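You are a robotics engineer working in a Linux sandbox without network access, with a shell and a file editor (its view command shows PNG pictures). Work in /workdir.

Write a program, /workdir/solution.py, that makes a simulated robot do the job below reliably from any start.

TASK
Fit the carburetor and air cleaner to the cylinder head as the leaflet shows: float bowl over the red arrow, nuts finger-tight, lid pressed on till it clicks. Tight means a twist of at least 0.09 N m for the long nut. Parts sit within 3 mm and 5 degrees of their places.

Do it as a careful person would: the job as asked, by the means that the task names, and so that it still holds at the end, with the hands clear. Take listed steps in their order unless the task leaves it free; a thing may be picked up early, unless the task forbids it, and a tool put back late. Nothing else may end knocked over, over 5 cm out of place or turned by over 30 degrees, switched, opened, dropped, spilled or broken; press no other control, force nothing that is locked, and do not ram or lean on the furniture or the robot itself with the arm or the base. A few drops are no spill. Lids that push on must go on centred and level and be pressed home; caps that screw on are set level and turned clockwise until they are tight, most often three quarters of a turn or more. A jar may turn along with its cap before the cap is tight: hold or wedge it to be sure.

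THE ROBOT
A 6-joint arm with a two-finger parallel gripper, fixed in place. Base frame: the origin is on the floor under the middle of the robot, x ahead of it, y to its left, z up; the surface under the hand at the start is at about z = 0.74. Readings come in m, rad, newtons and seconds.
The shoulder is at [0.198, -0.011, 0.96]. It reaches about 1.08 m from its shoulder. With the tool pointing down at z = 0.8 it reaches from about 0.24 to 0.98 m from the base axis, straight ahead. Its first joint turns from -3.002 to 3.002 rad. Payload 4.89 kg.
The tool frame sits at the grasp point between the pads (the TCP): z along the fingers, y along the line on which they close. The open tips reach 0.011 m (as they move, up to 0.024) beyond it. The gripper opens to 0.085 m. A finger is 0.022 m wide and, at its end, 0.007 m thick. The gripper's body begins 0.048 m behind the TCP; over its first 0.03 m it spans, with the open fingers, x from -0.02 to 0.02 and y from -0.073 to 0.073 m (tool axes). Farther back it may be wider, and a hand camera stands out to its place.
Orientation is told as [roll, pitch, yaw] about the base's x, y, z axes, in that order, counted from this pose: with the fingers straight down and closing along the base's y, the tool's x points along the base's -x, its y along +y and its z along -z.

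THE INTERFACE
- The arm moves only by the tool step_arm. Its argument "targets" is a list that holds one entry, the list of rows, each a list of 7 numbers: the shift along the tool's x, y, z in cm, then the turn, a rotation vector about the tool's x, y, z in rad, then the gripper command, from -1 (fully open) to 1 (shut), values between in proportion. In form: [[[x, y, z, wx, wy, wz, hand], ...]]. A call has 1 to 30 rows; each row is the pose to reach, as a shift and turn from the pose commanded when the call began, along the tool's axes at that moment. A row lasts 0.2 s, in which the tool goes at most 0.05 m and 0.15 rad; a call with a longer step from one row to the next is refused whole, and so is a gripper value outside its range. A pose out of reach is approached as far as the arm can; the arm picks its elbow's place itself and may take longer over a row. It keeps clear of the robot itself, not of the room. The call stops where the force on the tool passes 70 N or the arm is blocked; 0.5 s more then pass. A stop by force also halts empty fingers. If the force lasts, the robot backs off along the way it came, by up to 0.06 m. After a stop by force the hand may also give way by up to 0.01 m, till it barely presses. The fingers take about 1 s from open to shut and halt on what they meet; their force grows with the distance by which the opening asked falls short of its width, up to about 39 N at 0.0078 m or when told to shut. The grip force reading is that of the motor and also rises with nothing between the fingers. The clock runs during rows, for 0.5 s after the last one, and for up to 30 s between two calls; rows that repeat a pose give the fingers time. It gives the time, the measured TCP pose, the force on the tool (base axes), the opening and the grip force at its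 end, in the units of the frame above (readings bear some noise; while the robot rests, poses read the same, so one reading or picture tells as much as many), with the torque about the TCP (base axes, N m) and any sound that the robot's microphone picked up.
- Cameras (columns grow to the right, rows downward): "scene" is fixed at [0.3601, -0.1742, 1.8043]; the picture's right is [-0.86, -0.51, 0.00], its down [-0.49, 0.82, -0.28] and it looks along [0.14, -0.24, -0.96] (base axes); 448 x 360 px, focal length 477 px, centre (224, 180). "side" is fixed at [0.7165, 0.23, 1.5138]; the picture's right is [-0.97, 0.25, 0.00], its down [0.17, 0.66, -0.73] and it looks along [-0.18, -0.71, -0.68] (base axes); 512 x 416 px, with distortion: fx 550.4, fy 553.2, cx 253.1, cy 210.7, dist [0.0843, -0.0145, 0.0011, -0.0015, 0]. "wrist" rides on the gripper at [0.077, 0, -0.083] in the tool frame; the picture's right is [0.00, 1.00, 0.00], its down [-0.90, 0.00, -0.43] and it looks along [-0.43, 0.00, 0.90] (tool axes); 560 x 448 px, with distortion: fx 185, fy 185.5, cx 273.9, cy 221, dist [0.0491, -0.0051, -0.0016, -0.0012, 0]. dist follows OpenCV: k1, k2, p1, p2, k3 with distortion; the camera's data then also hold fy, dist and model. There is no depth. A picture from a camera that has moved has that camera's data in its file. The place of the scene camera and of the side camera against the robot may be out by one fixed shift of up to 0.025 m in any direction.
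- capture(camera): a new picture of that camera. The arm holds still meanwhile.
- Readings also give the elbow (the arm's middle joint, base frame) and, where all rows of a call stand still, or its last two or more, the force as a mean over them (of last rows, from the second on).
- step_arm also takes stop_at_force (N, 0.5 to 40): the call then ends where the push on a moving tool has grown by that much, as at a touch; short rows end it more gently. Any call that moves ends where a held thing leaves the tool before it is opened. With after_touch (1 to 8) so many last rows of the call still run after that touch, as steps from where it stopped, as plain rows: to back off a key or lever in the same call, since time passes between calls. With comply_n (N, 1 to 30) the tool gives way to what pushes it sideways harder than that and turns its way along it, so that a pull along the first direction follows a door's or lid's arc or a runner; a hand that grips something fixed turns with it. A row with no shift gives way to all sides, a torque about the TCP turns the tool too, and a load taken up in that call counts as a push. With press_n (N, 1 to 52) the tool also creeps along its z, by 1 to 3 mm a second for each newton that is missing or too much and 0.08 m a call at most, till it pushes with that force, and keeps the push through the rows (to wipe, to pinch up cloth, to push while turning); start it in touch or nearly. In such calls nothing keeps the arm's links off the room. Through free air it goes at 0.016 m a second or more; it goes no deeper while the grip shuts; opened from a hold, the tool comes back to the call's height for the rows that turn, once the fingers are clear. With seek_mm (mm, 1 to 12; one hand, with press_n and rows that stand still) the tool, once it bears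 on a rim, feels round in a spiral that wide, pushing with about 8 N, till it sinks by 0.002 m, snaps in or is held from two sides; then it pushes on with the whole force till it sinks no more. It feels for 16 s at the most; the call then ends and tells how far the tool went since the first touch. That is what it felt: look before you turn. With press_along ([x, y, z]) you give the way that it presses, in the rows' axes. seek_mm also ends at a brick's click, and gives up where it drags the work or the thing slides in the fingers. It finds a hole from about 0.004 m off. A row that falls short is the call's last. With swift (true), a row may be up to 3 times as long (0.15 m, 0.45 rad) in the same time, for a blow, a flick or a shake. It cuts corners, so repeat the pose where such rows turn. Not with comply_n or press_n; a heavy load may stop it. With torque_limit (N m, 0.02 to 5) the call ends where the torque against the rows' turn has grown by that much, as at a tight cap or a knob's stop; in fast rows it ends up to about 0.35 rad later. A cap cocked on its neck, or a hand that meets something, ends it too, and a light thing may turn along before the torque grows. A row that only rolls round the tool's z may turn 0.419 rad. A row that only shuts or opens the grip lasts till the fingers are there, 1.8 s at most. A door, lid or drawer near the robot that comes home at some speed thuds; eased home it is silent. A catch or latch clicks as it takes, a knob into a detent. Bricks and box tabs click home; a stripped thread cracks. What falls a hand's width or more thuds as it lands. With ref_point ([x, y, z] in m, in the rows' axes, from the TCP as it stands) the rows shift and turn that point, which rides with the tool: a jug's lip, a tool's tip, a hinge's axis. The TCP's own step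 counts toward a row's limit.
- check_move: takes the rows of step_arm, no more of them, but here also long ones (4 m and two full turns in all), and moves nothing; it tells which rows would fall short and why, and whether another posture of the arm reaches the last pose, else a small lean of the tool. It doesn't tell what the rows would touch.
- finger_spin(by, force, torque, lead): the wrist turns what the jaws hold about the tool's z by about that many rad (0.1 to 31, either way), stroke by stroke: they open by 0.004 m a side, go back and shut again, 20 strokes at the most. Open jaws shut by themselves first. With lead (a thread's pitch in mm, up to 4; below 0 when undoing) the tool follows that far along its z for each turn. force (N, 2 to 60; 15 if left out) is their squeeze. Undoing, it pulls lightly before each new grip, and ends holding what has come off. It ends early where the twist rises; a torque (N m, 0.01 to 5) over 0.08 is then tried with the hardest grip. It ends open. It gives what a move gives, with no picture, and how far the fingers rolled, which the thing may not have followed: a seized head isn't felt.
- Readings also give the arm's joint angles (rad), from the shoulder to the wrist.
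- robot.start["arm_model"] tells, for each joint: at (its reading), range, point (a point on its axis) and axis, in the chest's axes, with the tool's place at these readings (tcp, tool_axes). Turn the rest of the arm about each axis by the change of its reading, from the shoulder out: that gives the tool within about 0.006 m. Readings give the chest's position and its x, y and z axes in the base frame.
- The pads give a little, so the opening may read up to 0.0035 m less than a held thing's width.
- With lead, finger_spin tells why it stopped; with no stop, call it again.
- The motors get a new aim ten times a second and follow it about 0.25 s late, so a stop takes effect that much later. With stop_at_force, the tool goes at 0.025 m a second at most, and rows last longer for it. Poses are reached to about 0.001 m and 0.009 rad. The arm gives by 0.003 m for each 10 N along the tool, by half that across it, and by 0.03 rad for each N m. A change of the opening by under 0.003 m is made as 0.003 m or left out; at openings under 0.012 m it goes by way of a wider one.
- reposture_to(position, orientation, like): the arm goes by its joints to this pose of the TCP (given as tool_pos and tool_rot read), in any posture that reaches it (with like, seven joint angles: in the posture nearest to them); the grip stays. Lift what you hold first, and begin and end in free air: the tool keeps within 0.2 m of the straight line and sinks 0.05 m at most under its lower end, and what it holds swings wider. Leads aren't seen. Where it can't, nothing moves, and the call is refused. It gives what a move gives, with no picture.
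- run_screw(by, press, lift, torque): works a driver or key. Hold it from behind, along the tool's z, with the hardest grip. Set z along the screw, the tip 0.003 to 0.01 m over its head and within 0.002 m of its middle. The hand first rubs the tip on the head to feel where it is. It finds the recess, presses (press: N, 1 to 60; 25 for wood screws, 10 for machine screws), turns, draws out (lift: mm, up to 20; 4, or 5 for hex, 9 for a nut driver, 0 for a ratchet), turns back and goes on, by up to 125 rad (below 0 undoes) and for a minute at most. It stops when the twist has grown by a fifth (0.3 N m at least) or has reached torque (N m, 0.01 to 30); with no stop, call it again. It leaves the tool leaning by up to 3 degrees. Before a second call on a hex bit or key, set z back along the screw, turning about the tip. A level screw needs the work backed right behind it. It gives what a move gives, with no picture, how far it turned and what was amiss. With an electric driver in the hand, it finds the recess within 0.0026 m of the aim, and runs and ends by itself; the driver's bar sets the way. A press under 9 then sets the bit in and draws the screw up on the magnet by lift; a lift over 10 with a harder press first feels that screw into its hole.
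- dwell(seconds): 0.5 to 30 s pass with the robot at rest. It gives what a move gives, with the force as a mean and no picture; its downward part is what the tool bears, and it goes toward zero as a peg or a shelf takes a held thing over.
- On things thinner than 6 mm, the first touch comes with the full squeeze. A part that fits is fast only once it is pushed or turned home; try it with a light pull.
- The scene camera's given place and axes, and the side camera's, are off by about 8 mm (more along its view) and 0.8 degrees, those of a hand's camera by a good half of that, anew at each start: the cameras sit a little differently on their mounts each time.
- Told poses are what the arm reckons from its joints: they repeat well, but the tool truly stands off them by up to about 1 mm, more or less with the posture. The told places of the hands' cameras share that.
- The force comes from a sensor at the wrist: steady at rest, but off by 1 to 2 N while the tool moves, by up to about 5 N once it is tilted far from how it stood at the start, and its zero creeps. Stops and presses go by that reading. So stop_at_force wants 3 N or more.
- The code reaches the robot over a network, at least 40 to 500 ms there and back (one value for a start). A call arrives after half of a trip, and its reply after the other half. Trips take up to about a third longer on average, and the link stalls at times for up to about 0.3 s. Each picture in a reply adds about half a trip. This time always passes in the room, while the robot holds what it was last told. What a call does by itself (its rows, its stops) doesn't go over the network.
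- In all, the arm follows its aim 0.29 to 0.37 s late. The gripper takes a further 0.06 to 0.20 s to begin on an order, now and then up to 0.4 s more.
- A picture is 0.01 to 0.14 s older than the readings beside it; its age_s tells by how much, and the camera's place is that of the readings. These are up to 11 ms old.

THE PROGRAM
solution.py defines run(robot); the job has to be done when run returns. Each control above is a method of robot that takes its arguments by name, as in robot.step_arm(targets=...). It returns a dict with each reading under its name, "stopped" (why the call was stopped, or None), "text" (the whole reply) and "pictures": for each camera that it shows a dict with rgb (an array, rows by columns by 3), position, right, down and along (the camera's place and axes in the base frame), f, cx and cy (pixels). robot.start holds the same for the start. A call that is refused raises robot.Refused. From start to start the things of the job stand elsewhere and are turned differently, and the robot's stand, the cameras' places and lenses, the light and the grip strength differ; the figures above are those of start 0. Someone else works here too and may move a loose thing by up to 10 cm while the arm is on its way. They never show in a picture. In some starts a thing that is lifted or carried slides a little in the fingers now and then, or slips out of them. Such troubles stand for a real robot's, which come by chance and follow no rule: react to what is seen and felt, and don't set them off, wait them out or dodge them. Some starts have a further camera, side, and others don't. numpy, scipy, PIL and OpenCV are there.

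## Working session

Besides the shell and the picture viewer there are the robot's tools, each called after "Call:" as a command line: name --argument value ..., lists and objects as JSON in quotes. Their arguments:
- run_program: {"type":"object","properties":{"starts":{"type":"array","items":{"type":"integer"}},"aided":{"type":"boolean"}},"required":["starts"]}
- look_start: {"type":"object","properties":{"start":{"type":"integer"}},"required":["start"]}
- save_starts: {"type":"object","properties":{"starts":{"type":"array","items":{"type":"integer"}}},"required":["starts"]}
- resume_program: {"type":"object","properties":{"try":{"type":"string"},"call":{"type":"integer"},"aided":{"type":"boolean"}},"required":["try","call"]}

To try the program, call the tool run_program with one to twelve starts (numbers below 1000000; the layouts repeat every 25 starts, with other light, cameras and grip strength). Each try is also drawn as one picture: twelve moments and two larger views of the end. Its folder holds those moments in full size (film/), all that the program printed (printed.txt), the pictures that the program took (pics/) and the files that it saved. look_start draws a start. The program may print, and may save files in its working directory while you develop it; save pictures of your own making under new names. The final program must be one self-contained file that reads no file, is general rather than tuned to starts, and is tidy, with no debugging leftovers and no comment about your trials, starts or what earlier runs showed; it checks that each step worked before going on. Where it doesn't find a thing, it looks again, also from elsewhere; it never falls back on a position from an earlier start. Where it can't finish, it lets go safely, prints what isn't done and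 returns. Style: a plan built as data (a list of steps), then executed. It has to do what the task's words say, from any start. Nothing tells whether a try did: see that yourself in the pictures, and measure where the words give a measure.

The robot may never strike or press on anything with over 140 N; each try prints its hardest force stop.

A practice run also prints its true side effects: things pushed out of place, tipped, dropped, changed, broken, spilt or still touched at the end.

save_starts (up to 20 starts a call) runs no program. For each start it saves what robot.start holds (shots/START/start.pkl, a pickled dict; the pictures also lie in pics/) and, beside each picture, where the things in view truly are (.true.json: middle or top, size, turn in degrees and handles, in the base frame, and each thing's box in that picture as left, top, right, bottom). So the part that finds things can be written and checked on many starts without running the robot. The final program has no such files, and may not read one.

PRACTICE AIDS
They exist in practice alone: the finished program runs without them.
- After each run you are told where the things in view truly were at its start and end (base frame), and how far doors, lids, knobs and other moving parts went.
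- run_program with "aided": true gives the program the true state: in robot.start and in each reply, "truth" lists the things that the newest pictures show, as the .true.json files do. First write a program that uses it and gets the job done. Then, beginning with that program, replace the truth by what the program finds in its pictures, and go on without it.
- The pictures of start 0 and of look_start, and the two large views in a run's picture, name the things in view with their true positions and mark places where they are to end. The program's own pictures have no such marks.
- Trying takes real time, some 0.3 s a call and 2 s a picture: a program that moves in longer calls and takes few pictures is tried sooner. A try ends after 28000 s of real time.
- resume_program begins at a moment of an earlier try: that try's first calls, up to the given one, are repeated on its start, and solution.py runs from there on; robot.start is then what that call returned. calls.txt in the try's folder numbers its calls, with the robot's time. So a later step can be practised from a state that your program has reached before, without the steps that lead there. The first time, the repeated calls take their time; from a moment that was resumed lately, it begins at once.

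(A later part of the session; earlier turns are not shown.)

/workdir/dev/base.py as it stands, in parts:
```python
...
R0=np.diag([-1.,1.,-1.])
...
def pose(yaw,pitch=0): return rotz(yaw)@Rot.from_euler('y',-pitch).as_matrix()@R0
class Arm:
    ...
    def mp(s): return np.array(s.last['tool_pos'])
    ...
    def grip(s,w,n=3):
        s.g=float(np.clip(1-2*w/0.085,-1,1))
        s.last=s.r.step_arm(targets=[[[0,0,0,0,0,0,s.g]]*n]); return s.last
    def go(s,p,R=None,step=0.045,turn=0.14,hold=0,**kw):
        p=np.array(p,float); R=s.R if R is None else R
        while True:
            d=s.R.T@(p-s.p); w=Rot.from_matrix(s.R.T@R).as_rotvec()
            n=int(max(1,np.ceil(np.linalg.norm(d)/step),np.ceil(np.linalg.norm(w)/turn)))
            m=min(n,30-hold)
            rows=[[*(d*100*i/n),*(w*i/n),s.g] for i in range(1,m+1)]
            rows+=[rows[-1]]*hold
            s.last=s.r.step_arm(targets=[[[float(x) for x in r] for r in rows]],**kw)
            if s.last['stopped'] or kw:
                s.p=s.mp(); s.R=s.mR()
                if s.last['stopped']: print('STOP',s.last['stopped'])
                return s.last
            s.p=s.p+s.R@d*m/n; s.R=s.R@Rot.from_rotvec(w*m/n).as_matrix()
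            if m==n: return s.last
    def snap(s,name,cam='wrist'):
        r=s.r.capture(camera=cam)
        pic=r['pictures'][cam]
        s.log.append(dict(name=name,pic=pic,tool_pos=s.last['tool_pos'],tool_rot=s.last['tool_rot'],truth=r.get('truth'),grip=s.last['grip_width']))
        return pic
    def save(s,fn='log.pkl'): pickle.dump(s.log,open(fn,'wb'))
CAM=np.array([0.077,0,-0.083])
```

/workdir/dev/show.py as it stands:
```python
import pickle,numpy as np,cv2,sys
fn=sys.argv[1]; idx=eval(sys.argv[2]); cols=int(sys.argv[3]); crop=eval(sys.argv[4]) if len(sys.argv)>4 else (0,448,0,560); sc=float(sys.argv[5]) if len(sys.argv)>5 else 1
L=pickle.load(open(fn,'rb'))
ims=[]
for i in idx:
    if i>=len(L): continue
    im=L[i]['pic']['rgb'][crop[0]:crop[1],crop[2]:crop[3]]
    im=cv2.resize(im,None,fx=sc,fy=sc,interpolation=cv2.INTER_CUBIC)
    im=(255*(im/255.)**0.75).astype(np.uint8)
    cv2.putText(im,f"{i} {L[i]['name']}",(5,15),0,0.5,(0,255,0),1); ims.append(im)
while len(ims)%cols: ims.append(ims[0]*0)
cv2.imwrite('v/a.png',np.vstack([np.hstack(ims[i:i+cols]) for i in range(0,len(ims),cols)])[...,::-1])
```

View /workdir/runs/005_start16/film.png

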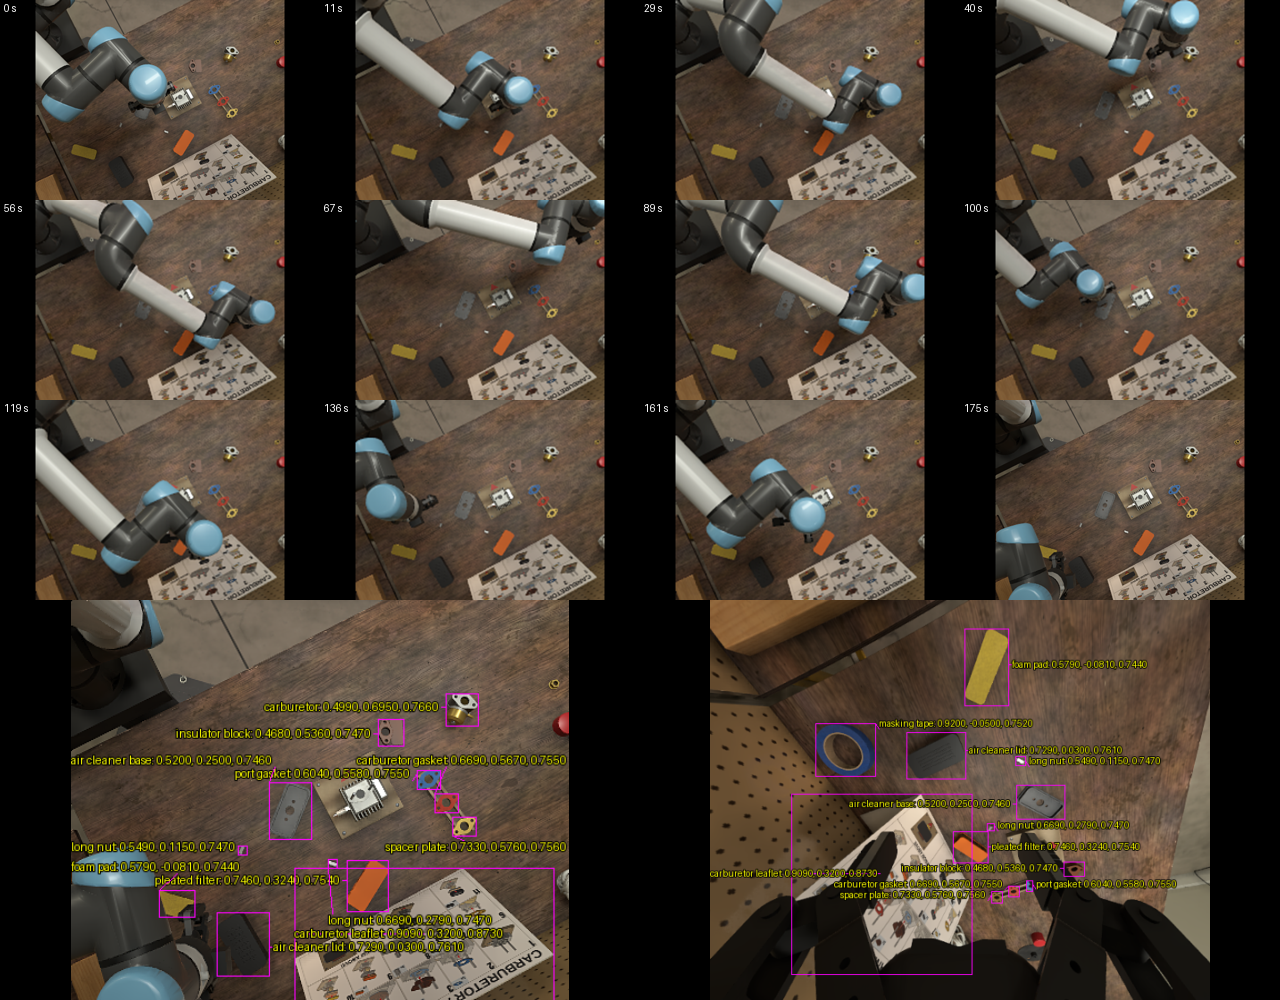

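```bash
cd /workdir; cat > dev/cam.py <<'E'
import numpy as np, cv2, pickle
from scipy.spatial.transform import Rotation as Rot
from scipy.optimize import least_squares
np.set_printoptions(precision=4,suppress=True,linewidth=200)
class View:
    def __init__(s,pic,fix=np.zeros(6)):
        s.pic=pic; s.rgb=np.asarray(pic['rgb'])
        M=np.column_stack([pic['right'],pic['down'],pic['along']]).astype(float)
        u,_,vt=np.linalg.svd(M); s.M0=u@vt; s.C0=np.array(pic['position'],float)
        s.f=np.array([pic['f'],pic.get('fy',pic['f'])]); s.c=np.array([pic['cx'],pic['cy']])+OFF
        s.dist=np.array(pic.get('dist',np.zeros(5)),float)
        s.correct(fix)
    def correct(s,fix):
        s.C=s.C0+s.M0@fix[:3]; s.M=s.M0@Rot.from_rotvec(fix[3:6]).as_matrix()
    def project(s,P):
        d=(np.asarray(P)-s.C)@s.M; z=np.maximum(d[...,2],1e-3)
        x=d[...,0]/z; y=d[...,1]/z; r2=np.minimum(x*x+y*y,5); k1,k2,p1,p2,k3=s.dist
        g=1+r2*(k1+r2*(k2+r2*k3))
        return np.stack([x*g+2*p1*x*y+p2*(r2+2*x*x),y*g+p1*(r2+2*y*y)+2*p2*x*y],-1)*s.f+s.c
    def local(s,uv):
        t=(np.asarray(uv,float)-s.c)/s.f; x,y=t[...,0],t[...,1]; k1,k2,p1,p2,k3=s.dist
        for _ in range(10):
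            r2=x*x+y*y; g=1+r2*(k1+r2*(k2+r2*k3))
            x,y=(t[...,0]-2*p1*x*y-p2*(r2+2*x*x))/g,(t[...,1]-p1*(r2+2*y*y)-2*p2*x*y)/g
        return np.stack([x,y,np.ones_like(x)],-1)
    def rays(s,uv): return s.local(uv)@s.M.T
    def plane(s,uv,z):
        r=s.rays(uv); return s.C+r*((z-s.C[2])/r[...,2:3])
    def ortho(s,c,z,half,res,yaw=0,img=None,interp=cv2.INTER_LINEAR):
        n=int(round(half/res)); g=np.arange(-n,n+1)*res; X,Y=np.meshgrid(g,g)
        co,si=np.cos(yaw),np.sin(yaw)
        uv=s.project(np.stack([c[0]+co*X-si*Y,c[1]+si*X+co*Y,X*0+z],-1)).astype(np.float32)
        return cv2.remap(s.rgb if img is None else img,uv[...,0],uv[...,1],interp)
OFF=-0.5
def freemask():
    m=np.full((448,560),255,np.uint8)
    cv2.fillPoly(m,[np.array([(0,350),(110,300),(190,245),(225,245),(225,330),(200,365),(360,365),(330,300),(330,245),(370,245),(450,300),(560,350),(560,448),(0,448)])],0)
    m[:4]=0;m[:,:4]=0;m[:,-4:]=0
    return m
def calibrate(pics,c,z=0.74,verbose=True,pairs=None):
    fix=np.zeros(6); V=[View(p) for p in pics]; fm=freemask(); res=0.0008; half=0.2; n=int(round(half/res))
    for it in range(3):
        O=[];Ms=[]
        for v in V:
            v.correct(fix)
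            g=cv2.cvtColor(v.rgb,cv2.COLOR_RGB2GRAY).astype(np.float32)
            o=np.log(v.ortho(c,z,half,res,img=g)+8)
            o=cv2.GaussianBlur(o,(0,0),1.0)-cv2.GaussianBlur(o,(0,0),6)
            O.append(np.clip(128+o*600,0,255).astype(np.uint8))
            Ms.append(cv2.erode(v.ortho(c,z,half,res,img=fm),np.ones((25,25)))>250)
        obs=[]
        for i in range(len(V)):
            for j in range(i+1,len(V)):
                m=(Ms[i]&Ms[j]).astype(np.uint8)
                p=cv2.goodFeaturesToTrack(O[i],150,0.002,16,mask=m,blockSize=9)
                if p is None: continue
                lv=3 if it==0 else 0
                q,st,err=cv2.calcOpticalFlowPyrLK(O[i],O[j],p,None,winSize=(25,25),maxLevel=lv)
                b,st2,_=cv2.calcOpticalFlowPyrLK(O[j],O[i],q,None,winSize=(25,25),maxLevel=lv)
                ok=(st&st2).ravel().astype(bool)&(np.linalg.norm(b-p,axis=2).ravel()<0.5)&(err.ravel()<14)
                W=lambda a:np.column_stack([(a[ok,0]-n)*res+c[:2],np.full(ok.sum(),z)])
                if ok.sum()>3: obs.append((i,j,V[i].local(V[i].project(W(p))),V[j].local(V[j].project(W(q)))))
        def resid(x):
            for v in V: v.correct(x[:6])
            def hit(v,l):
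                r=l@v.M.T; return (v.C+r*((x[6]-v.C[2])/r[:,2:3]))[:,:2]
            return np.concatenate([(hit(V[i],a)-hit(V[j],b)).ravel()*1000 for i,j,a,b in obs]+[x[:3]/0.05,x[3:6]/0.1])
        x=np.r_[fix,z]
        for fs in ((3,1,0.3) if it==0 else (0.3,)):
            r=least_squares(resid,x,loss='cauchy',f_scale=fs,x_scale=0.001); x=r.x
        fix,z=x[:6],x[6]
        if verbose: print(it,len(r.fun)//2,'fix mm',fix[:3]*1000,'mrad',fix[3:]*1000,'z',round(z,5),'med',np.median(np.abs(r.fun)).round(3))
    return fix,z
E
cat > dev/t1.py <<'E'
import sys; sys.path.insert(0,'dev')
from cam import *
import time
L=pickle.load(open('runs/005_start16/log.pkl','rb'))
for idx,c in [(range(6),[0.57,0.4]),([0,1,2,3,4],[0.57,0.4]),([2,4,5],[0.57,0.4]),([6,7,8,9,10,11,12,13,14],[0.58,0.55]),([0,2,4,5,6,8,9,11,18,20],[0.58,0.5])]:
    t=time.time(); calibrate([L[i]['pic'] for i in idx],np.array(c)); print(time.time()-t)
E
python3 dev/t1.py
```

```text
0 710 fix mm [ -0.5803 -28.9753 110.3395] mrad [-2.0066 -6.6233 -5.2675] z 0.80606 med 0.274
1 216 fix mm [ -0.346  -33.8018 129.6296] mrad [-2.7576 -6.4155 -6.2159] z 0.81789 med 0.257
2 34 fix mm [ -0.3702 -38.976  150.7041] mrad [3.6411 0.3036 3.8691] z 0.83009 med 0.186
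0.8647692203521729
0 622 fix mm [-0.4903 -9.3524 86.1824] mrad [ -5.6817   1.5699 -10.3375] z 0.89443 med 0.257
1 3 fix mm [-0. -0. -0.] mrad [-0.  0. -0.] z 0.89443 med 0.0
2 7 fix mm [-1.5377 29.1372  3.0036] mrad [-2.985  -2.513  -1.0145] z 0.98086 med 0.05
0.6366622447967529
0 78 fix mm [  0.2014 -41.1258 159.4457] mrad [  5.6324 -31.8457   3.2877] z 0.83556 med 0.068
1 3 fix mm [-0.  0. -0.] mrad [ 0. -0.  0.] z 0.83556 med 0.0
2 3 fix mm [ 0. -0.  0.] mrad [-0.  0. -0.] z 0.83556 med 0.0
0.3500502109527588
0 849 fix mm [-1.2917  2.0196 -5.7544] mrad [-1.0406 -7.9216 -7.2702] z 0.75026 med 0.173
1 1534 fix mm [-1.3904 -1.1852  1.0434] mrad [-1.132  -7.4104 -7.1885] z 0.74283 med 0.164
2 1530 fix mm [-1.3892 -1.2392  1.1484] mrad [-1.1437 -7.4045 -7.1499] z 0.74271 med 0.166
1.2959811687469482
0 1221 fix mm [-1.4688 -2.2761  3.3253] mrad [-1.0369 -7.5573 -7.3012] z 0.74033 med 0.163
1 2486 fix mm [-1.5016 -2.2606  3.3152] mrad [-1.061  -7.3927 -7.4345] z 0.74037 med 0.167
2 2478 fix mm [-1.5029 -2.2584  3.3168] mrad [-1.0544 -7.3887 -7.4433] z 0.74037 med 0.168
1.6283445358276367
```

```bash
cd /workdir; python3 - <<'E'
s=open('dev/cam.py').read()
old=s[s.index("            def hit(v,l):"):s.index("        x=np.r_[fix,z]")]
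new='''            def off(v,a,w,b):
                r=a@v.M.T; d=(v.C+r*((x[6]-v.C[2])/r[:,2:3])-w.C)@w.M
                return (d[:,:2]/d[:,2:]-b[:,:2]).ravel()*185
            return np.concatenate([off(V[i],a,V[j],b) for i,j,a,b in obs]+[off(V[j],b,V[i],a) for i,j,a,b in obs]+[x[:3]/0.02,x[3:6]/0.05])
'''
open('dev/cam.py','w').write(s.replace(old,new))
E
python3 dev/t1.py
```

```text
0 1417 fix mm [-1.3768 -4.6017 11.8071] mrad [-1.3722 -8.32   -5.5124] z 0.74539 med 0.155
1 1829 fix mm [-1.4096 -4.7807 12.4697] mrad [-1.5281 -8.1983 -5.4258] z 0.74586 med 0.142
2 1829 fix mm [-1.4095 -4.8285 12.6764] mrad [-1.5151 -8.1777 -5.4429] z 0.74598 med 0.142
0.8120553493499756
0 1241 fix mm [-1.287  -0.8821  4.2434] mrad [-1.4846 -9.9035 -2.0671] z 0.75499 med 0.166
1 1509 fix mm [-1.5269 -0.3399  3.9433] mrad [-1.7292 -6.9899 -7.7408] z 0.75852 med 0.146
2 1509 fix mm [-1.5552 -0.4157  3.7001] mrad [-1.7498 -6.715  -8.3226] z 0.75739 med 0.147
0.6308557987213135
0 153 fix mm [-1.4284 -2.0901  0.9404] mrad [-2.1479 -8.0344 -4.9407] z 0.73901 med 0.116
1 237 fix mm [-1.4403 -1.9324  1.3649] mrad [-1.425  -7.9781 -5.2344] z 0.73928 med 0.102
2 225 fix mm [-1.3575 -1.9462  1.6337] mrad [-1.3211 -8.2008 -5.4238] z 0.73947 med 0.106
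0.2981114387512207
0 1695 fix mm [ -1.2906   5.448  -12.9337] mrad [-0.9134 -7.8091 -7.3379] z 0.75819 med 0.191
1 3049 fix mm [-1.3981  0.7818 -3.0912] mrad [-1.0439 -7.2075 -7.1585] z 0.74738 med 0.192
2 3073 fix mm [-1.3886  0.5133 -2.5252] mrad [-1.0397 -7.2591 -7.1166] z 0.74675 med 0.194
1.3466286659240723
0 2439 fix mm [-1.4417 -2.2824  3.2664] mrad [-1.154  -7.6471 -7.2282] z 0.74038 med 0.132
1 4965 fix mm [-1.4584 -2.2605  3.2467] mrad [-1.1782 -7.5343 -7.3526] z 0.74043 med 0.14
2 4939 fix mm [-1.4585 -2.2638  3.2501] mrad [-1.1896 -7.5401 -7.3469] z 0.74043 med 0.142
1.5715060234069824
```

```bash
cd /workdir; cat > dev/t2.py <<'E'
import sys; sys.path.insert(0,'dev')
from cam import *
L=pickle.load(open('runs/005_start16/log.pkl','rb'))
fix=np.array([-1.46,-2.26,3.25,-1.19,-7.5,-7.35])*1e-3
def tile(i,c,z,yaw,half=0.045,res=0.0002):
    v=View(L[i]['pic'],fix); o=v.ortho(c,z,half,res,np.radians(yaw),interp=cv2.INTER_CUBIC)
    o=(255*(o/255.)**0.7).astype(np.uint8); n=o.shape[0]//2
    for k in range(-8,9):
        p=int(n+k*0.01/res)
        for q in range(-8,9): cv2.circle(o,(p,int(n+q*0.01/res)),1,(0,255,0) if k and q else (255,0,255),-1)
    return o
if __name__=='__main__':
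    T=[tile(6,[.604,.558],.7555,-82),tile(9,[.468,.536],.754,-24),tile(15,[.499,.695],.792,37),tile(18,[.733,.576],.758,-82),
       tile(21,[.52,.25],.7425,131,0.0675,0.0003),tile(21,[.52,.25],.752,131,0.0675,0.0003),tile(36,[.729,.03],.783,4,0.0675,0.0003),tile(24,[.746,.324],.768,-60,0.0675,0.0003)]
    cv2.imwrite('v/a.png',np.vstack([np.hstack(T[:4]),np.hstack(T[4:])])[...,::-1])
E
python3 dev/t2.py
```

```text
(no output)
```

View /workdir/v/a.png

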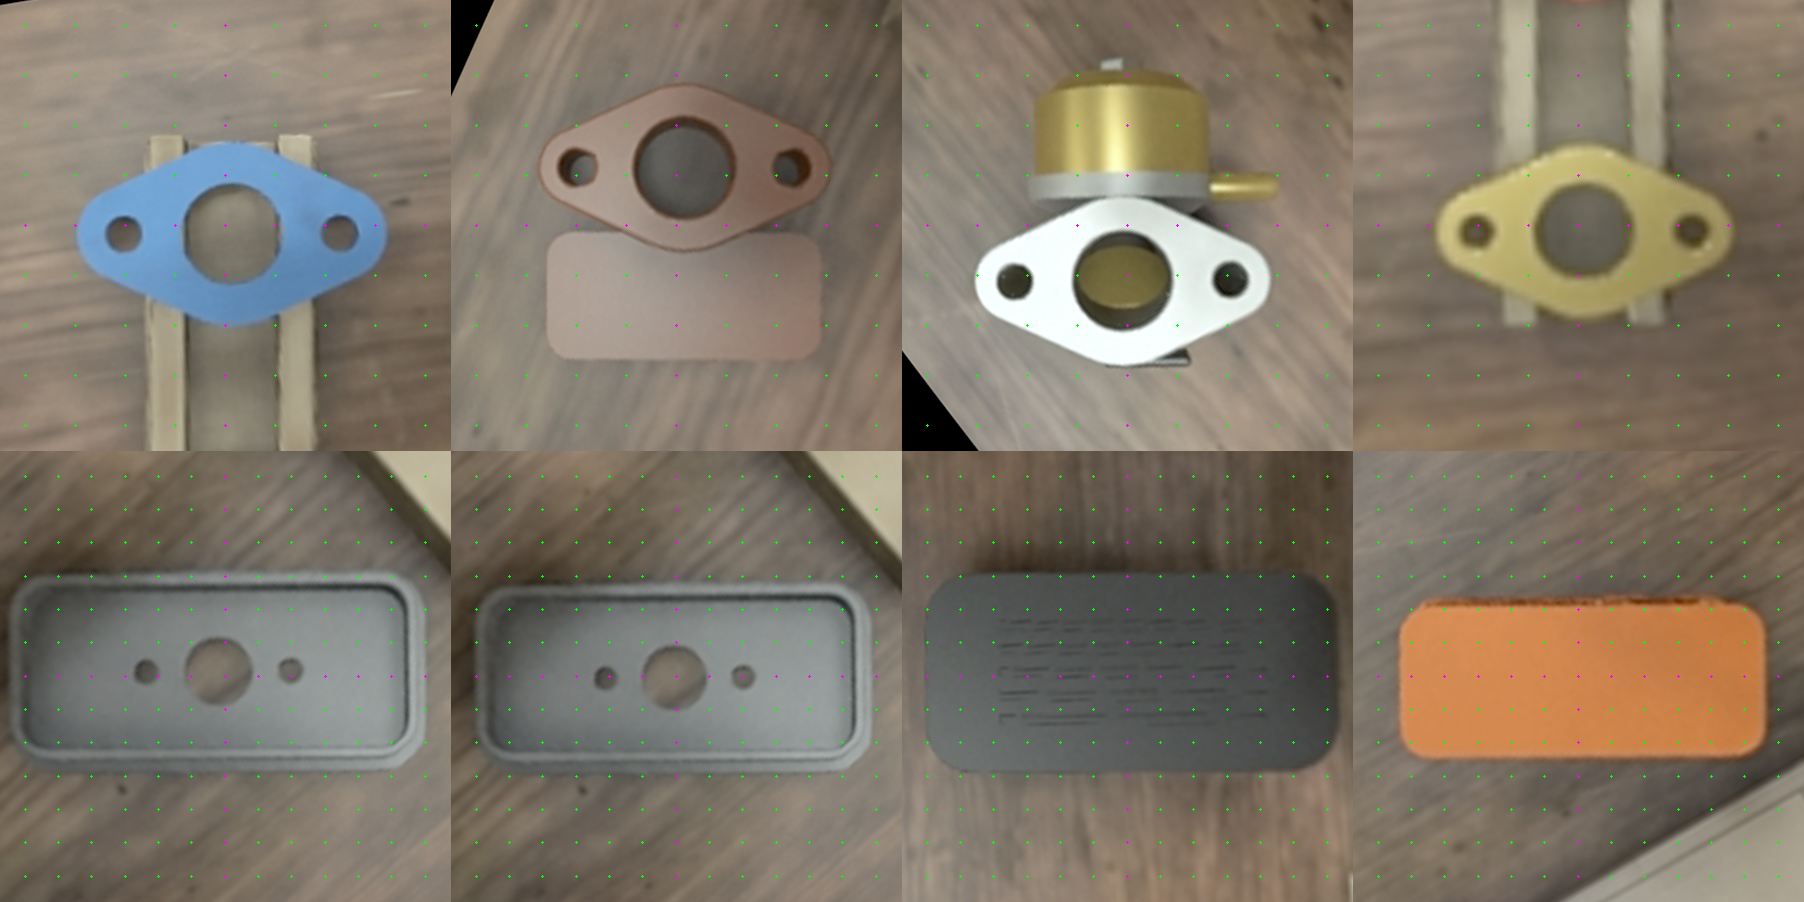

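```bash
cd /workdir; python3 - <<'E'
s=open('dev/base.py').read()
old=s[s.index("    def go("):s.index("    def snap(")]
new='''    def go(s,p,R=None,step=0.045,turn=0.14,hold=0,**kw):
        p=np.array(p,float); R=s.R if R is None else R
        s.p=p; s.R=R
        while True:
            mR=s.mR()
            d=mR.T@(p-s.mp()); w=Rot.from_matrix(mR.T@R).as_rotvec()
            n=int(max(1,np.ceil(np.linalg.norm(d)/step),np.ceil(np.linalg.norm(w)/turn)))
            m=min(n,30-hold)
            rows=[[*(d*100*i/n),*(w*i/n),s.g] for i in range(1,m+1)]
            rows+=[rows[-1]]*hold
            s.last=s.r.step_arm(targets=[[[float(x) for x in r] for r in rows]],**kw)
            if s.last['stopped']: print('STOP',s.last['stopped'])
            if m==n or s.last['stopped']: return s.last
    def err(s): return np.round((s.mp()-s.p)*1000,1),np.round(Rot.from_matrix(s.mR()@s.R.T).as_rotvec()*1000,0)
'''
open('dev/base.py','w').write(s.replace(old,new))
E
cat > dev/e3.py <<'E'
def look(a,name,P,yaw,dist,pitch=0,off=0.25):
    R=pose(yaw,pitch)
    ang=-np.radians(25.5)+off   # direction in tool frame
    d=R@np.array([np.sin(ang),0,np.cos(ang)])
    p=np.array(P)-d*dist-R@CAM
    a.go(p,R,hold=2); a.snap(name)
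def run(robot):
    a=Arm(robot)
    H=np.array([0.574,0.40])
    a.go([0.55,0.3,1.0])
    for yaw in (-1.2,0,1.2):
        look(a,'stud',[H[0],H[1],0.895],yaw,0.14,off=0.1)
    look(a,'stud',[H[0],H[1],0.895],0,0.14,off=0.445)
    a.go([0.65,0.4,1.0],pose(0,0.9))
    look(a,'stud',[H[0],H[1],0.88],0,0.07,pitch=0.9,off=-0.3)
    a.go([0.65,0.4,1.0],pose(0,0.0))
    a.go([0.55,0.115,1.0])
    for yaw in (0,-0.84,0.73):
        for off in (0.445,-0.1):
            R=pose(yaw); ang=-np.radians(25.5)+off
            P=np.array([0.549,0.115,0.747]); 
            look(a,'nut',P,yaw,(0.78+0.083-0.747)/np.cos(ang),off=off)
    a.go([0.5,0.0,0.80],pose(0),hold=2)
    for i in range(4):
        print('err',a.err()); a.go(a.p,a.R,hold=2)
    for d in (0.0002,0.0002,0.0005,-0.0002,-0.0002,-0.0005,0.001,-0.001):
        p0=a.mp(); a.last=robot.step_arm(targets=[[[d*100,0,0,0,0,0,-1]]*2]); print(d,np.round((a.mp()-p0)*1000,1),a.last['tool_rot'])
    for w in (0.085,0.06,0.045,0.02,0.01,0.0):
        a.grip(w,1); a.snap('w%g'%w); print(w,a.last['grip_width'],a.last['finger_force'])
        a.go([0.5,0.0,0.775],pose(0),hold=2)
        a.go([0.5,0.0,0.745],pose(0),step=0.001,stop_at_force=4)
        print(a.last['tool_pos'],a.last['contact_force'],a.last['time_s'])
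        a.go([0.5,0.0,0.80],pose(0),hold=2)
    print(a.last['text'])
    a.grip(0.06,1)
    for c in ('side','scene'):
        p=robot.start['pictures'][c]; print(p['position'],p['along'])
    p=robot.start['pictures']['side']
    d=p['along']; P=p['position']+d*(1.05-p['position'][2])/d[2]; print(P)
    yaw=np.arctan2(d[1],d[0])
    for k in (0,1,2):
        y=(yaw+k*np.pi/2+np.pi)%(2*np.pi)-np.pi
        if abs(y)<2.4:
            a.go([0.55,0.2,1.1],pose(0)); a.go([P[0],P[1],1.03],pose(y)); a.snap('side',cam='side')
    a.save()
E
cat dev/base.py dev/e3.py > solution.py; cat shots/16/pics/000_side.json
```

```text
{"position": [0.1672, 1.0024, 1.3749], "right": [-0.8698, -0.4933, 0.0], "down": [-0.2922, 0.5152, -0.8058], "along": [0.3975, -0.7009, -0.5922], "f": 455.4, "cx": 253.1, "cy": 210.7, "fy": 457.7, "dist": [0.0843, -0.0145, 0.0011, -0.0015, 0], "model": "radial", "age_s": 0.125}
```

Call:
run_program --starts '[16]'

```text
start 16: the program ran to its end; ended at 146 s after 79 calls; force stops 0; side effects: none; picture: runs/006_start16/film.png
truly, at the start (base frame, m): port gasket middle [0.604, 0.558, 0.755], turned -82.0 degrees; insulator block middle [0.468, 0.536, 0.747], turned -24.0 degrees; carburetor gasket middle [0.669, 0.567, 0.755], turned -82.0 degrees; carburetor middle [0.499, 0.695, 0.766], turned 37.0 degrees; spacer plate middle [0.733, 0.576, 0.756], turned -82.0 degrees; air cleaner base middle [0.52, 0.25, 0.746], turned 131.0 degrees; pleated filter middle [0.746, 0.324, 0.754], turned -60.0 degrees; foam pad middle [0.579, -0.081, 0.744], turned 47.0 degrees; long nut middle [0.549, 0.115, 0.747], turned -48.0 degrees; long nut middle [0.669, 0.279, 0.747], turned 44.0 degrees; air cleaner lid middle [0.729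, 0.03, 0.761], turned 4.0 degrees; carburetor leaflet middle [0.909, 0.32, 0.873], turned -90.0 degrees; gasket stand middle [0.668, 0.567, 0.747], turned -82.0 degrees
truly, at the end (base frame, m): port gasket middle [0.604, 0.558, 0.755], turned -82.0 degrees; insulator block middle [0.468, 0.536, 0.747], turned -24.0 degrees; carburetor gasket middle [0.669, 0.567, 0.755], turned -82.0 degrees; carburetor middle [0.499, 0.695, 0.766], turned 37.0 degrees; spacer plate middle [0.733, 0.576, 0.756], turned -82.0 degrees; air cleaner base middle [0.52, 0.25, 0.746], turned 131.0 degrees; pleated filter middle [0.746, 0.324, 0.754], turned -60.0 degrees; foam pad middle [0.579, -0.081, 0.744], turned 47.0 degrees; long nut middle [0.549, 0.115, 0.747], turned -48.0 degrees; long nut middle [0.669, 0.279, 0.747], turned 44.0 degrees; air cleaner lid middle [0.729, 0.03, 0.761], turned 4.0 degrees; gasket stand middle [0.668, 0.567, 0.747], turned -82.0 degrees; axle nut middle [0.545, 0.925, 0.746], turned -78.0 degrees
err (array([ 0.6,  0.6, -0.1]), array([0., 2., 0.]))
err (array([-0.2, -0.1, -0.2]), array([-0.,  2.,  2.]))
err (array([-0.2, -0.1, -0.2]), array([-0.,  2.,  2.]))
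err (array([ 0.7, -0.5,  1. ]), array([-3., -5.,  2.]))
0.0002 [0. 0. 0.] [0.0, 0.002, 0.002]
0.0002 [-0.9  0.5  0.1] [0.0, 0.002, 0.002]
0.0005 [ 0.  -0.1  0. ] [0.0, 0.002, 0.002]
-0.0002 [0. 0. 0.] [0.0, 0.002, 0.002]
-0.0002 [0. 0. 0.] [0.0, 0.002, 0.002]
-0.0005 [ 1.  -0.5 -0.1] [0.0, 0.002, 0.002]
0.001 [-1.1  0.5 -0.1] [0.0, 0.002, 0.002]
-0.001 [ 0.8 -0.6  0.2] [0.0, 0.002, 0.002]
0.085 0.0852 0.1
STOP stopped in row 26: the force on the tool changed by as much as was asked; the commanded pose now lies on the row's line, as far along as the tool got
[0.4999, 0.0003, 0.7516] [-0.6, 0.9, 1.8] 74.2
0.06 0.0604 0.0
STOP stopped in row 18: the force on the tool changed by as much as was asked; the commanded pose now lies on the row's line, as far along as the tool got
[0.4994, 0.0, 0.7593] [-0.2, -0.1, 0.6] 84.3
0.045 0.0452 0.2
STOP stopped in row 16: the force on the tool changed by as much as was asked; the commanded pose now lies on the row's line, as far along as the tool got
[0.5006, -0.0002, 0.7624] [-0.6, 0.2, 1.1] 93.8
0.02 0.0204 0.1
STOP stopped in row 13: the force on the tool changed by as much as was asked; the commanded pose now lies on the row's line, as far along as the tool got
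[0.5003, -0.0008, 0.7645] [-0.7, 0.1, 0.8] 102.8
0.01 0.0104 0.0
STOP stopped in row 13: the force on the tool changed by as much as was asked; the commanded pose now lies on the row's line, as far along as the tool got
[0.5005, -0.0005, 0.7646] [-0.1, 0.0, 0.5] 111.6
0.0 0.0 24.4
STOP stopped in row 13: the force on the tool changed by as much as was asked; the commanded pose now lies on the row's line, as far along as the tool got
[0.4998, 0.0002, 0.7645] [-0.2, -0.4, 0.1] 120.6
time_s: 122.2
tool_pos: [0.5003, -0.0, 0.8]
tool_rot: [0.002, 0.007, 0.0]
contact_force: [-0.3, -0.2, -0.4]
mean force: [-0.72, 0.04, -0.08]
ft_torque: [0.04, -0.07, -0.02]
grip_width: 0.0
finger_force: 24.4
joint angles: [-0.309, 0.255, 0.0, 2.309, 2.559, 1.573, -0.309]
elbow: [0.1639, -0.0259, 1.3711]
joints allow a turn about the tool's z of: [3.316, -2.618]
chest position: [0.0, -0.0001, 0.96]
chest axes: [[1.0, 0.0, 0.0], [0.0, 1.0, 0.0], [0.0, 0.0, 1.0]]
[0.1672 1.0024 1.3749] [ 0.3975 -0.7009 -0.5922]
[0.6329 0.2534 1.8512] [-0.1024  0.054  -0.9933]
[0.38528131 0.61786368 1.05      ]
```

```bash
cd /workdir; python3 dev/show.py runs/006_start16/log.pkl "range(0,12)" 6 "(40,340,180,380)" 1.55; cp v/a.png v/b.png;  python3 - <<'E'
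import pickle,numpy as np,cv2
L=pickle.load(open('/workdir/runs/006_start16/log.pkl','rb'))
print([l['name'] for l in L])
a=np.hstack([cv2.resize(L[i]['pic']['rgb'][100:448,:],None,fx=0.8,fy=0.8) for i in (12,13,14,16)])
b=[cv2.resize(l['pic']['rgb'][80:300,150:370],None,fx=4,fy=4,interpolation=cv2.INTER_CUBIC) for l in L if l['name']=='side']
b=np.hstack(b); W=max(a.shape[1],b.shape[1])
pad=lambda x:np.pad(x,((0,0),(0,W-x.shape[1]),(0,0)))
M=np.vstack([pad(a),pad(b)]); M=(255*(M/255.)**0.6).astype(np.uint8)
cv2.imwrite('/workdir/v/a.png',M[...,::-1])
E
```

```text
['stud', 'stud', 'stud', 'stud', 'stud', 'nut', 'nut', 'nut', 'nut', 'nut', 'nut', 'w0.085', 'w0.06', 'w0.045', 'w0.02', 'w0.01', 'w0', 'side', 'side', 'side']
```

View /workdir/v/b.png

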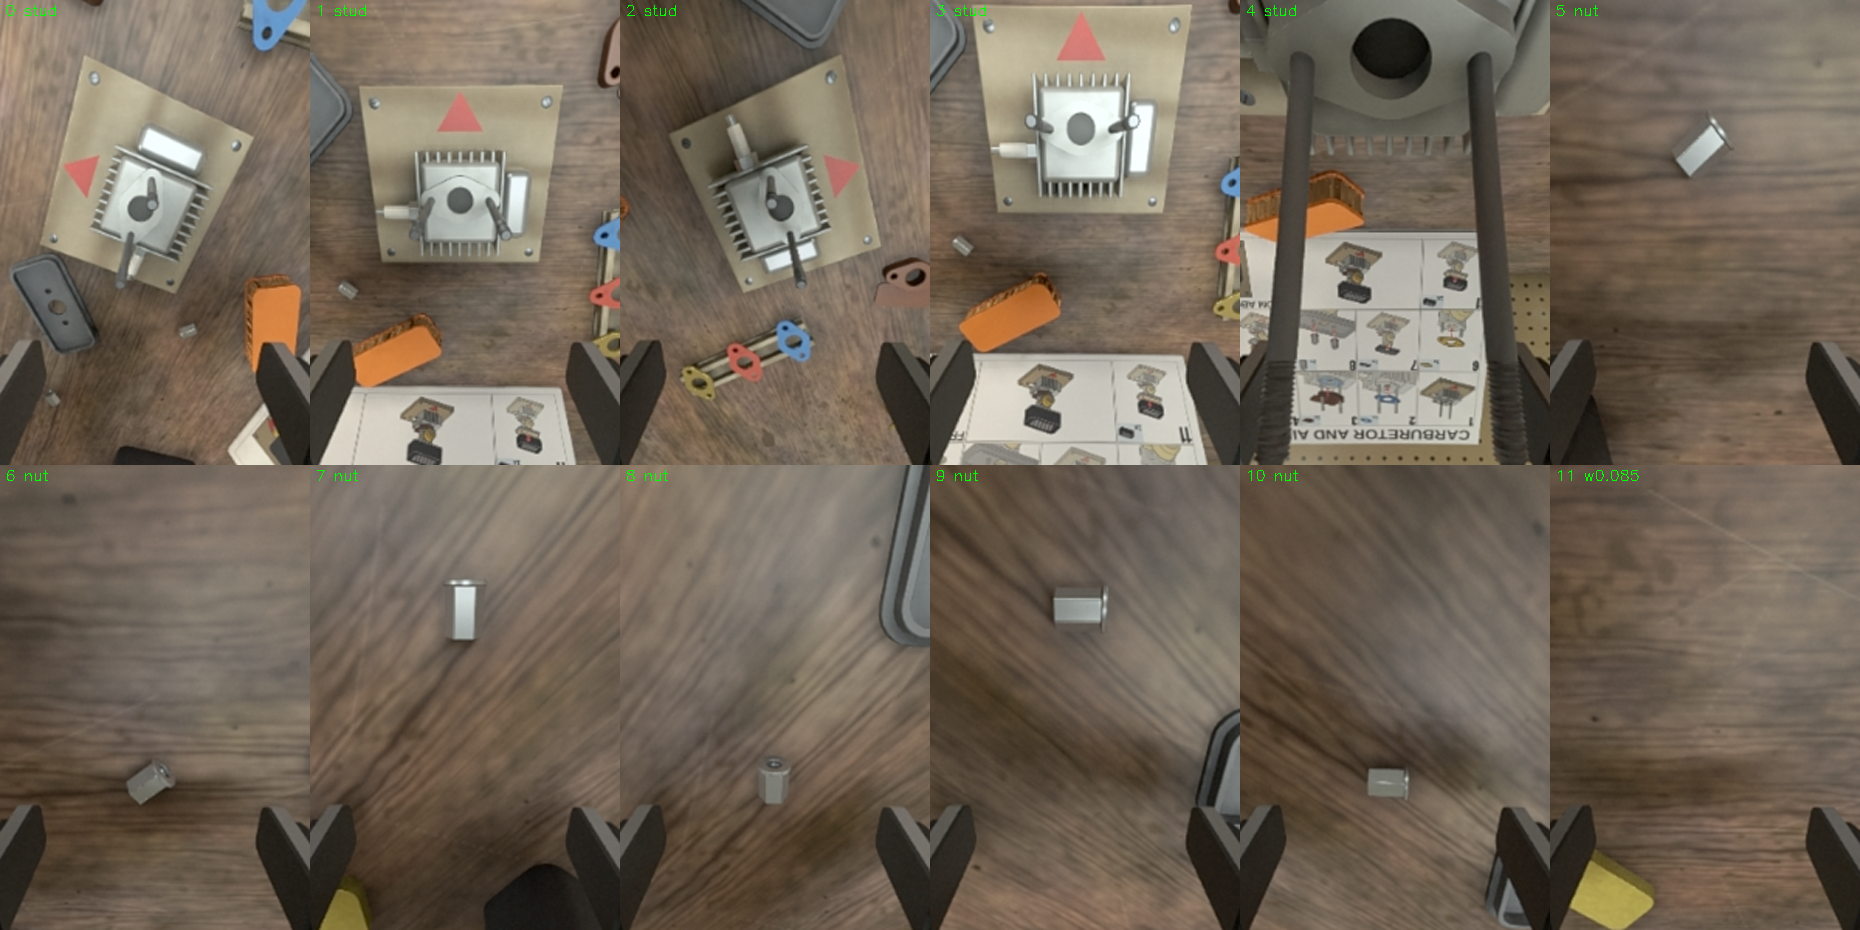

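View /workdir/v/a.png

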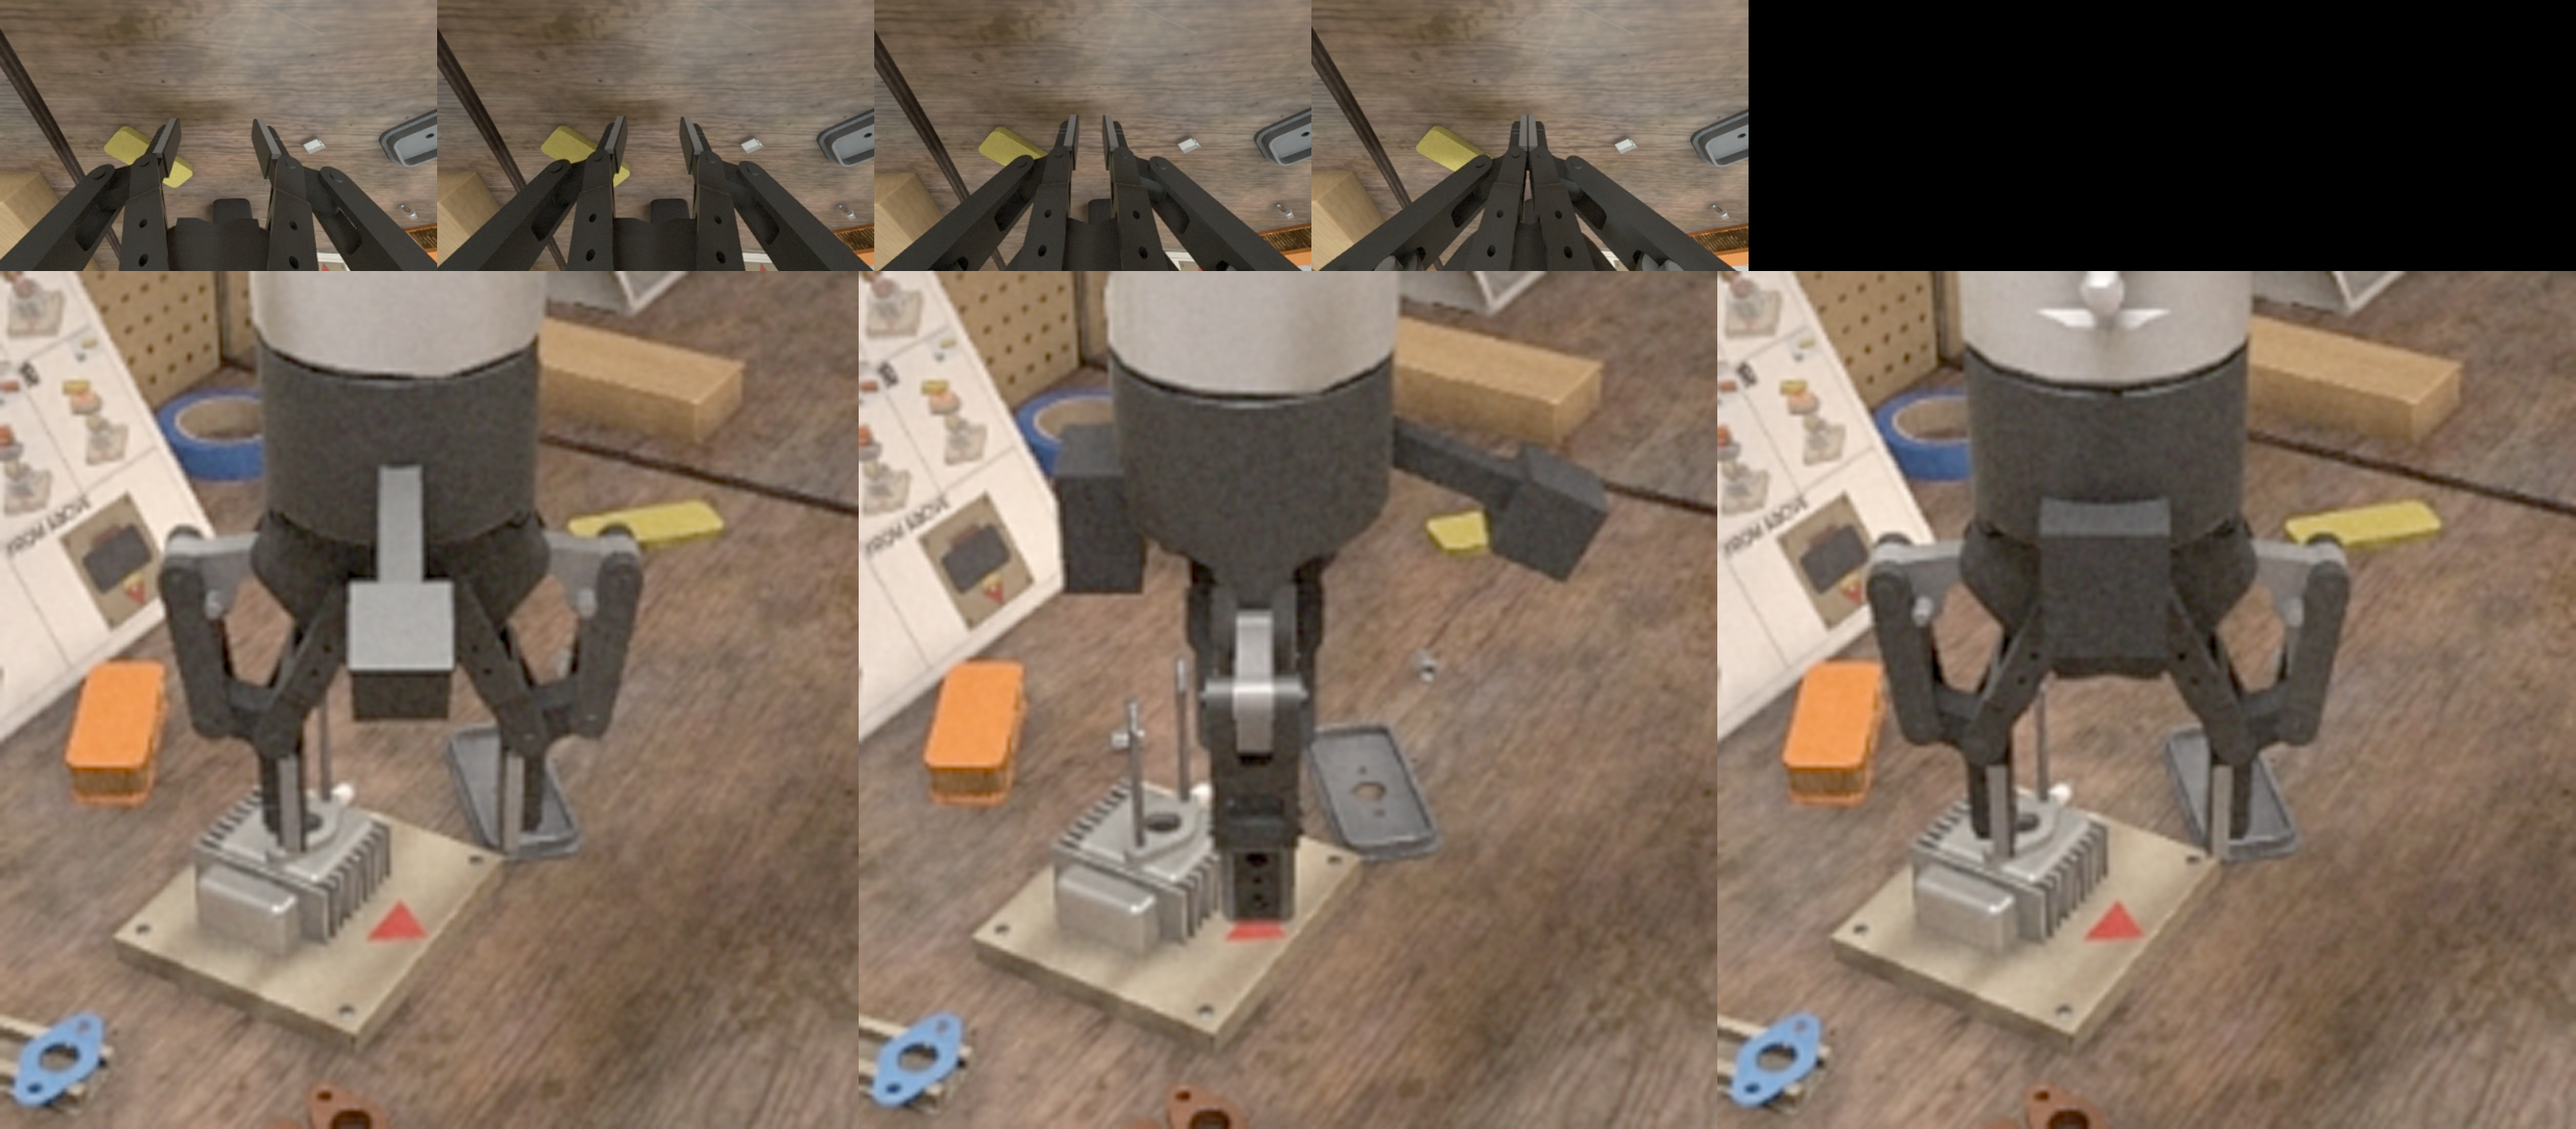

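```bash
cd /workdir; cat > dev/t3.py <<'E'
import sys; sys.path.insert(0,'dev')
from cam import *
L=pickle.load(open('runs/006_start16/log.pkl','rb'))
fix=np.array([-1.46,-2.26,3.25,-1.19,-7.5,-7.35])*1e-3
V=[View(l['pic'],fix) for l in L]
def tri(obs):
    A=np.zeros((3,3));b=np.zeros(3)
    for i,u,v in obs:
        r=V[i].rays([u,v]); r/=np.linalg.norm(r); Q=np.eye(3)-np.outer(r,r); A+=Q; b+=Q@V[i].C
    return np.linalg.solve(A,b)
k=lambda i,x,y:(i,180+(x-310*i)/1.55,40+y/1.55)
print('screw',tri([k(0,94,77),k(1,547,102),k(2,831,77)]),tri([k(1,547,102),k(3,1174,26)]))
print('screws',[tri([k(1,*a),k(3,*b)]) for a,b in [((374,103),(989,26)),((547,102),(1174,26)),((391,252),(1008,201)),((528,252),(1152,201))]])
print('port',tri([k(0,141,205),k(1,459,200),k(2,780,207),k(3,1081,129)]))
print('tipA',tri([k(0,152,203),k(1,505,235),k(2,801,283),k(3,1133,120)]))
print('tipB',tri([k(0,121,284),k(1,415,236),k(2,771,203),k(3,1031,121)]))
def tile(i,c,z,yaw,half=0.045,res=0.0002):
    o=V[i].ortho(c,z,half,res,np.radians(yaw),interp=cv2.INTER_CUBIC)
    o=(255*(o/255.)**0.7).astype(np.uint8); n=o.shape[0]//2
    for k in range(-10,11):
        for q in range(-10,11): cv2.circle(o,(int(n+k*0.01/res),int(n+q*0.01/res)),1,(0,255,0) if k and q else (255,0,255),-1)
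    return o
c=tri([k(0,141,205),k(1,459,200),k(2,780,207),k(3,1081,129)])
a=tile(3,c,0.756,-90,0.09,0.0003); b=tile(3,c,c[2],-90,0.06,0.0002)
d=cv2.resize(V[4].rgb[248:448,170:390],(661,601),interpolation=cv2.INTER_CUBIC); d=(255*(d/255.)**0.5).astype(np.uint8)
n1=tile(7,[.549,.115],.746,42,0.015,0.00005); n2=tile(9,[.549,.115],.746,42,0.015,0.00005); n3=cv2.resize(V[3].rgb[90:150,230:330],(661,601),interpolation=cv2.INTER_CUBIC)
cv2.imwrite('v/a.png',np.vstack([np.hstack([a,b,d]),np.hstack([n1,n2,n3])])[...,::-1])
E
python3 dev/t3.py
cat > dev/e4.py <<'E'
def run(robot):
    a=Arm(robot)
    rng=np.random.default_rng(0)
    a.go([0.6,0.3,0.98],pose(0),hold=2)
    def st():
        p=robot.capture(camera='wrist'); return p
    for k in range(14):
        p0=a.mp(); a.last=robot.step_arm(targets=[[[0.03,0,0,0,0,0,-1]]*2]); print('x',np.round((a.mp()-p0)*1000,1),a.last['joint angles'])
    for k in range(10):
        p0=a.mp(); a.last=robot.step_arm(targets=[[[0,0.03,0,0,0,0,-1]]*2]); print('y',np.round((a.mp()-p0)*1000,1),a.last['joint angles'])
    a.go([0.6,0.3,0.98],pose(0),hold=2)
    for n,hold in ((1,2),(1,6),(10,2)):
      for k in range(8):
        d=rng.normal(0,0.5,3); p0=a.mp()
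        a.last=robot.step_arm(targets=[[[*(d*i/n),0,0,0,-1] for i in range(1,n+1)]+[[*d,0,0,0,-1]]*hold])
        if k==0: cum=np.zeros(3); s0=p0
        cum+=R0@d*10
        print(n,hold,np.round((a.mp()-s0)*1000-cum,1),a.last['tool_rot'])
    for k in range(10):
        a.last=robot.step_arm(targets=[[[0,0,0.2,0,0,0,-1]]*2]); print('z',a.last['tool_pos'],a.last['tool_rot'])
E
cat dev/base.py dev/e4.py > solution.py
```

```text
screw [0.561  0.3923 1.1001] [0.5024 0.4674 0.7578]
screws [array([0.5024, 0.3334, 0.7586]), array([0.5024, 0.4674, 0.7578]), array([0.6239, 0.3336, 0.76  ]), array([0.6233, 0.4658, 0.7619])]
port [0.5672 0.4002 0.7986]
tipA [0.5668 0.4211 0.8913]
tipB [0.5672 0.3783 0.8924]
```

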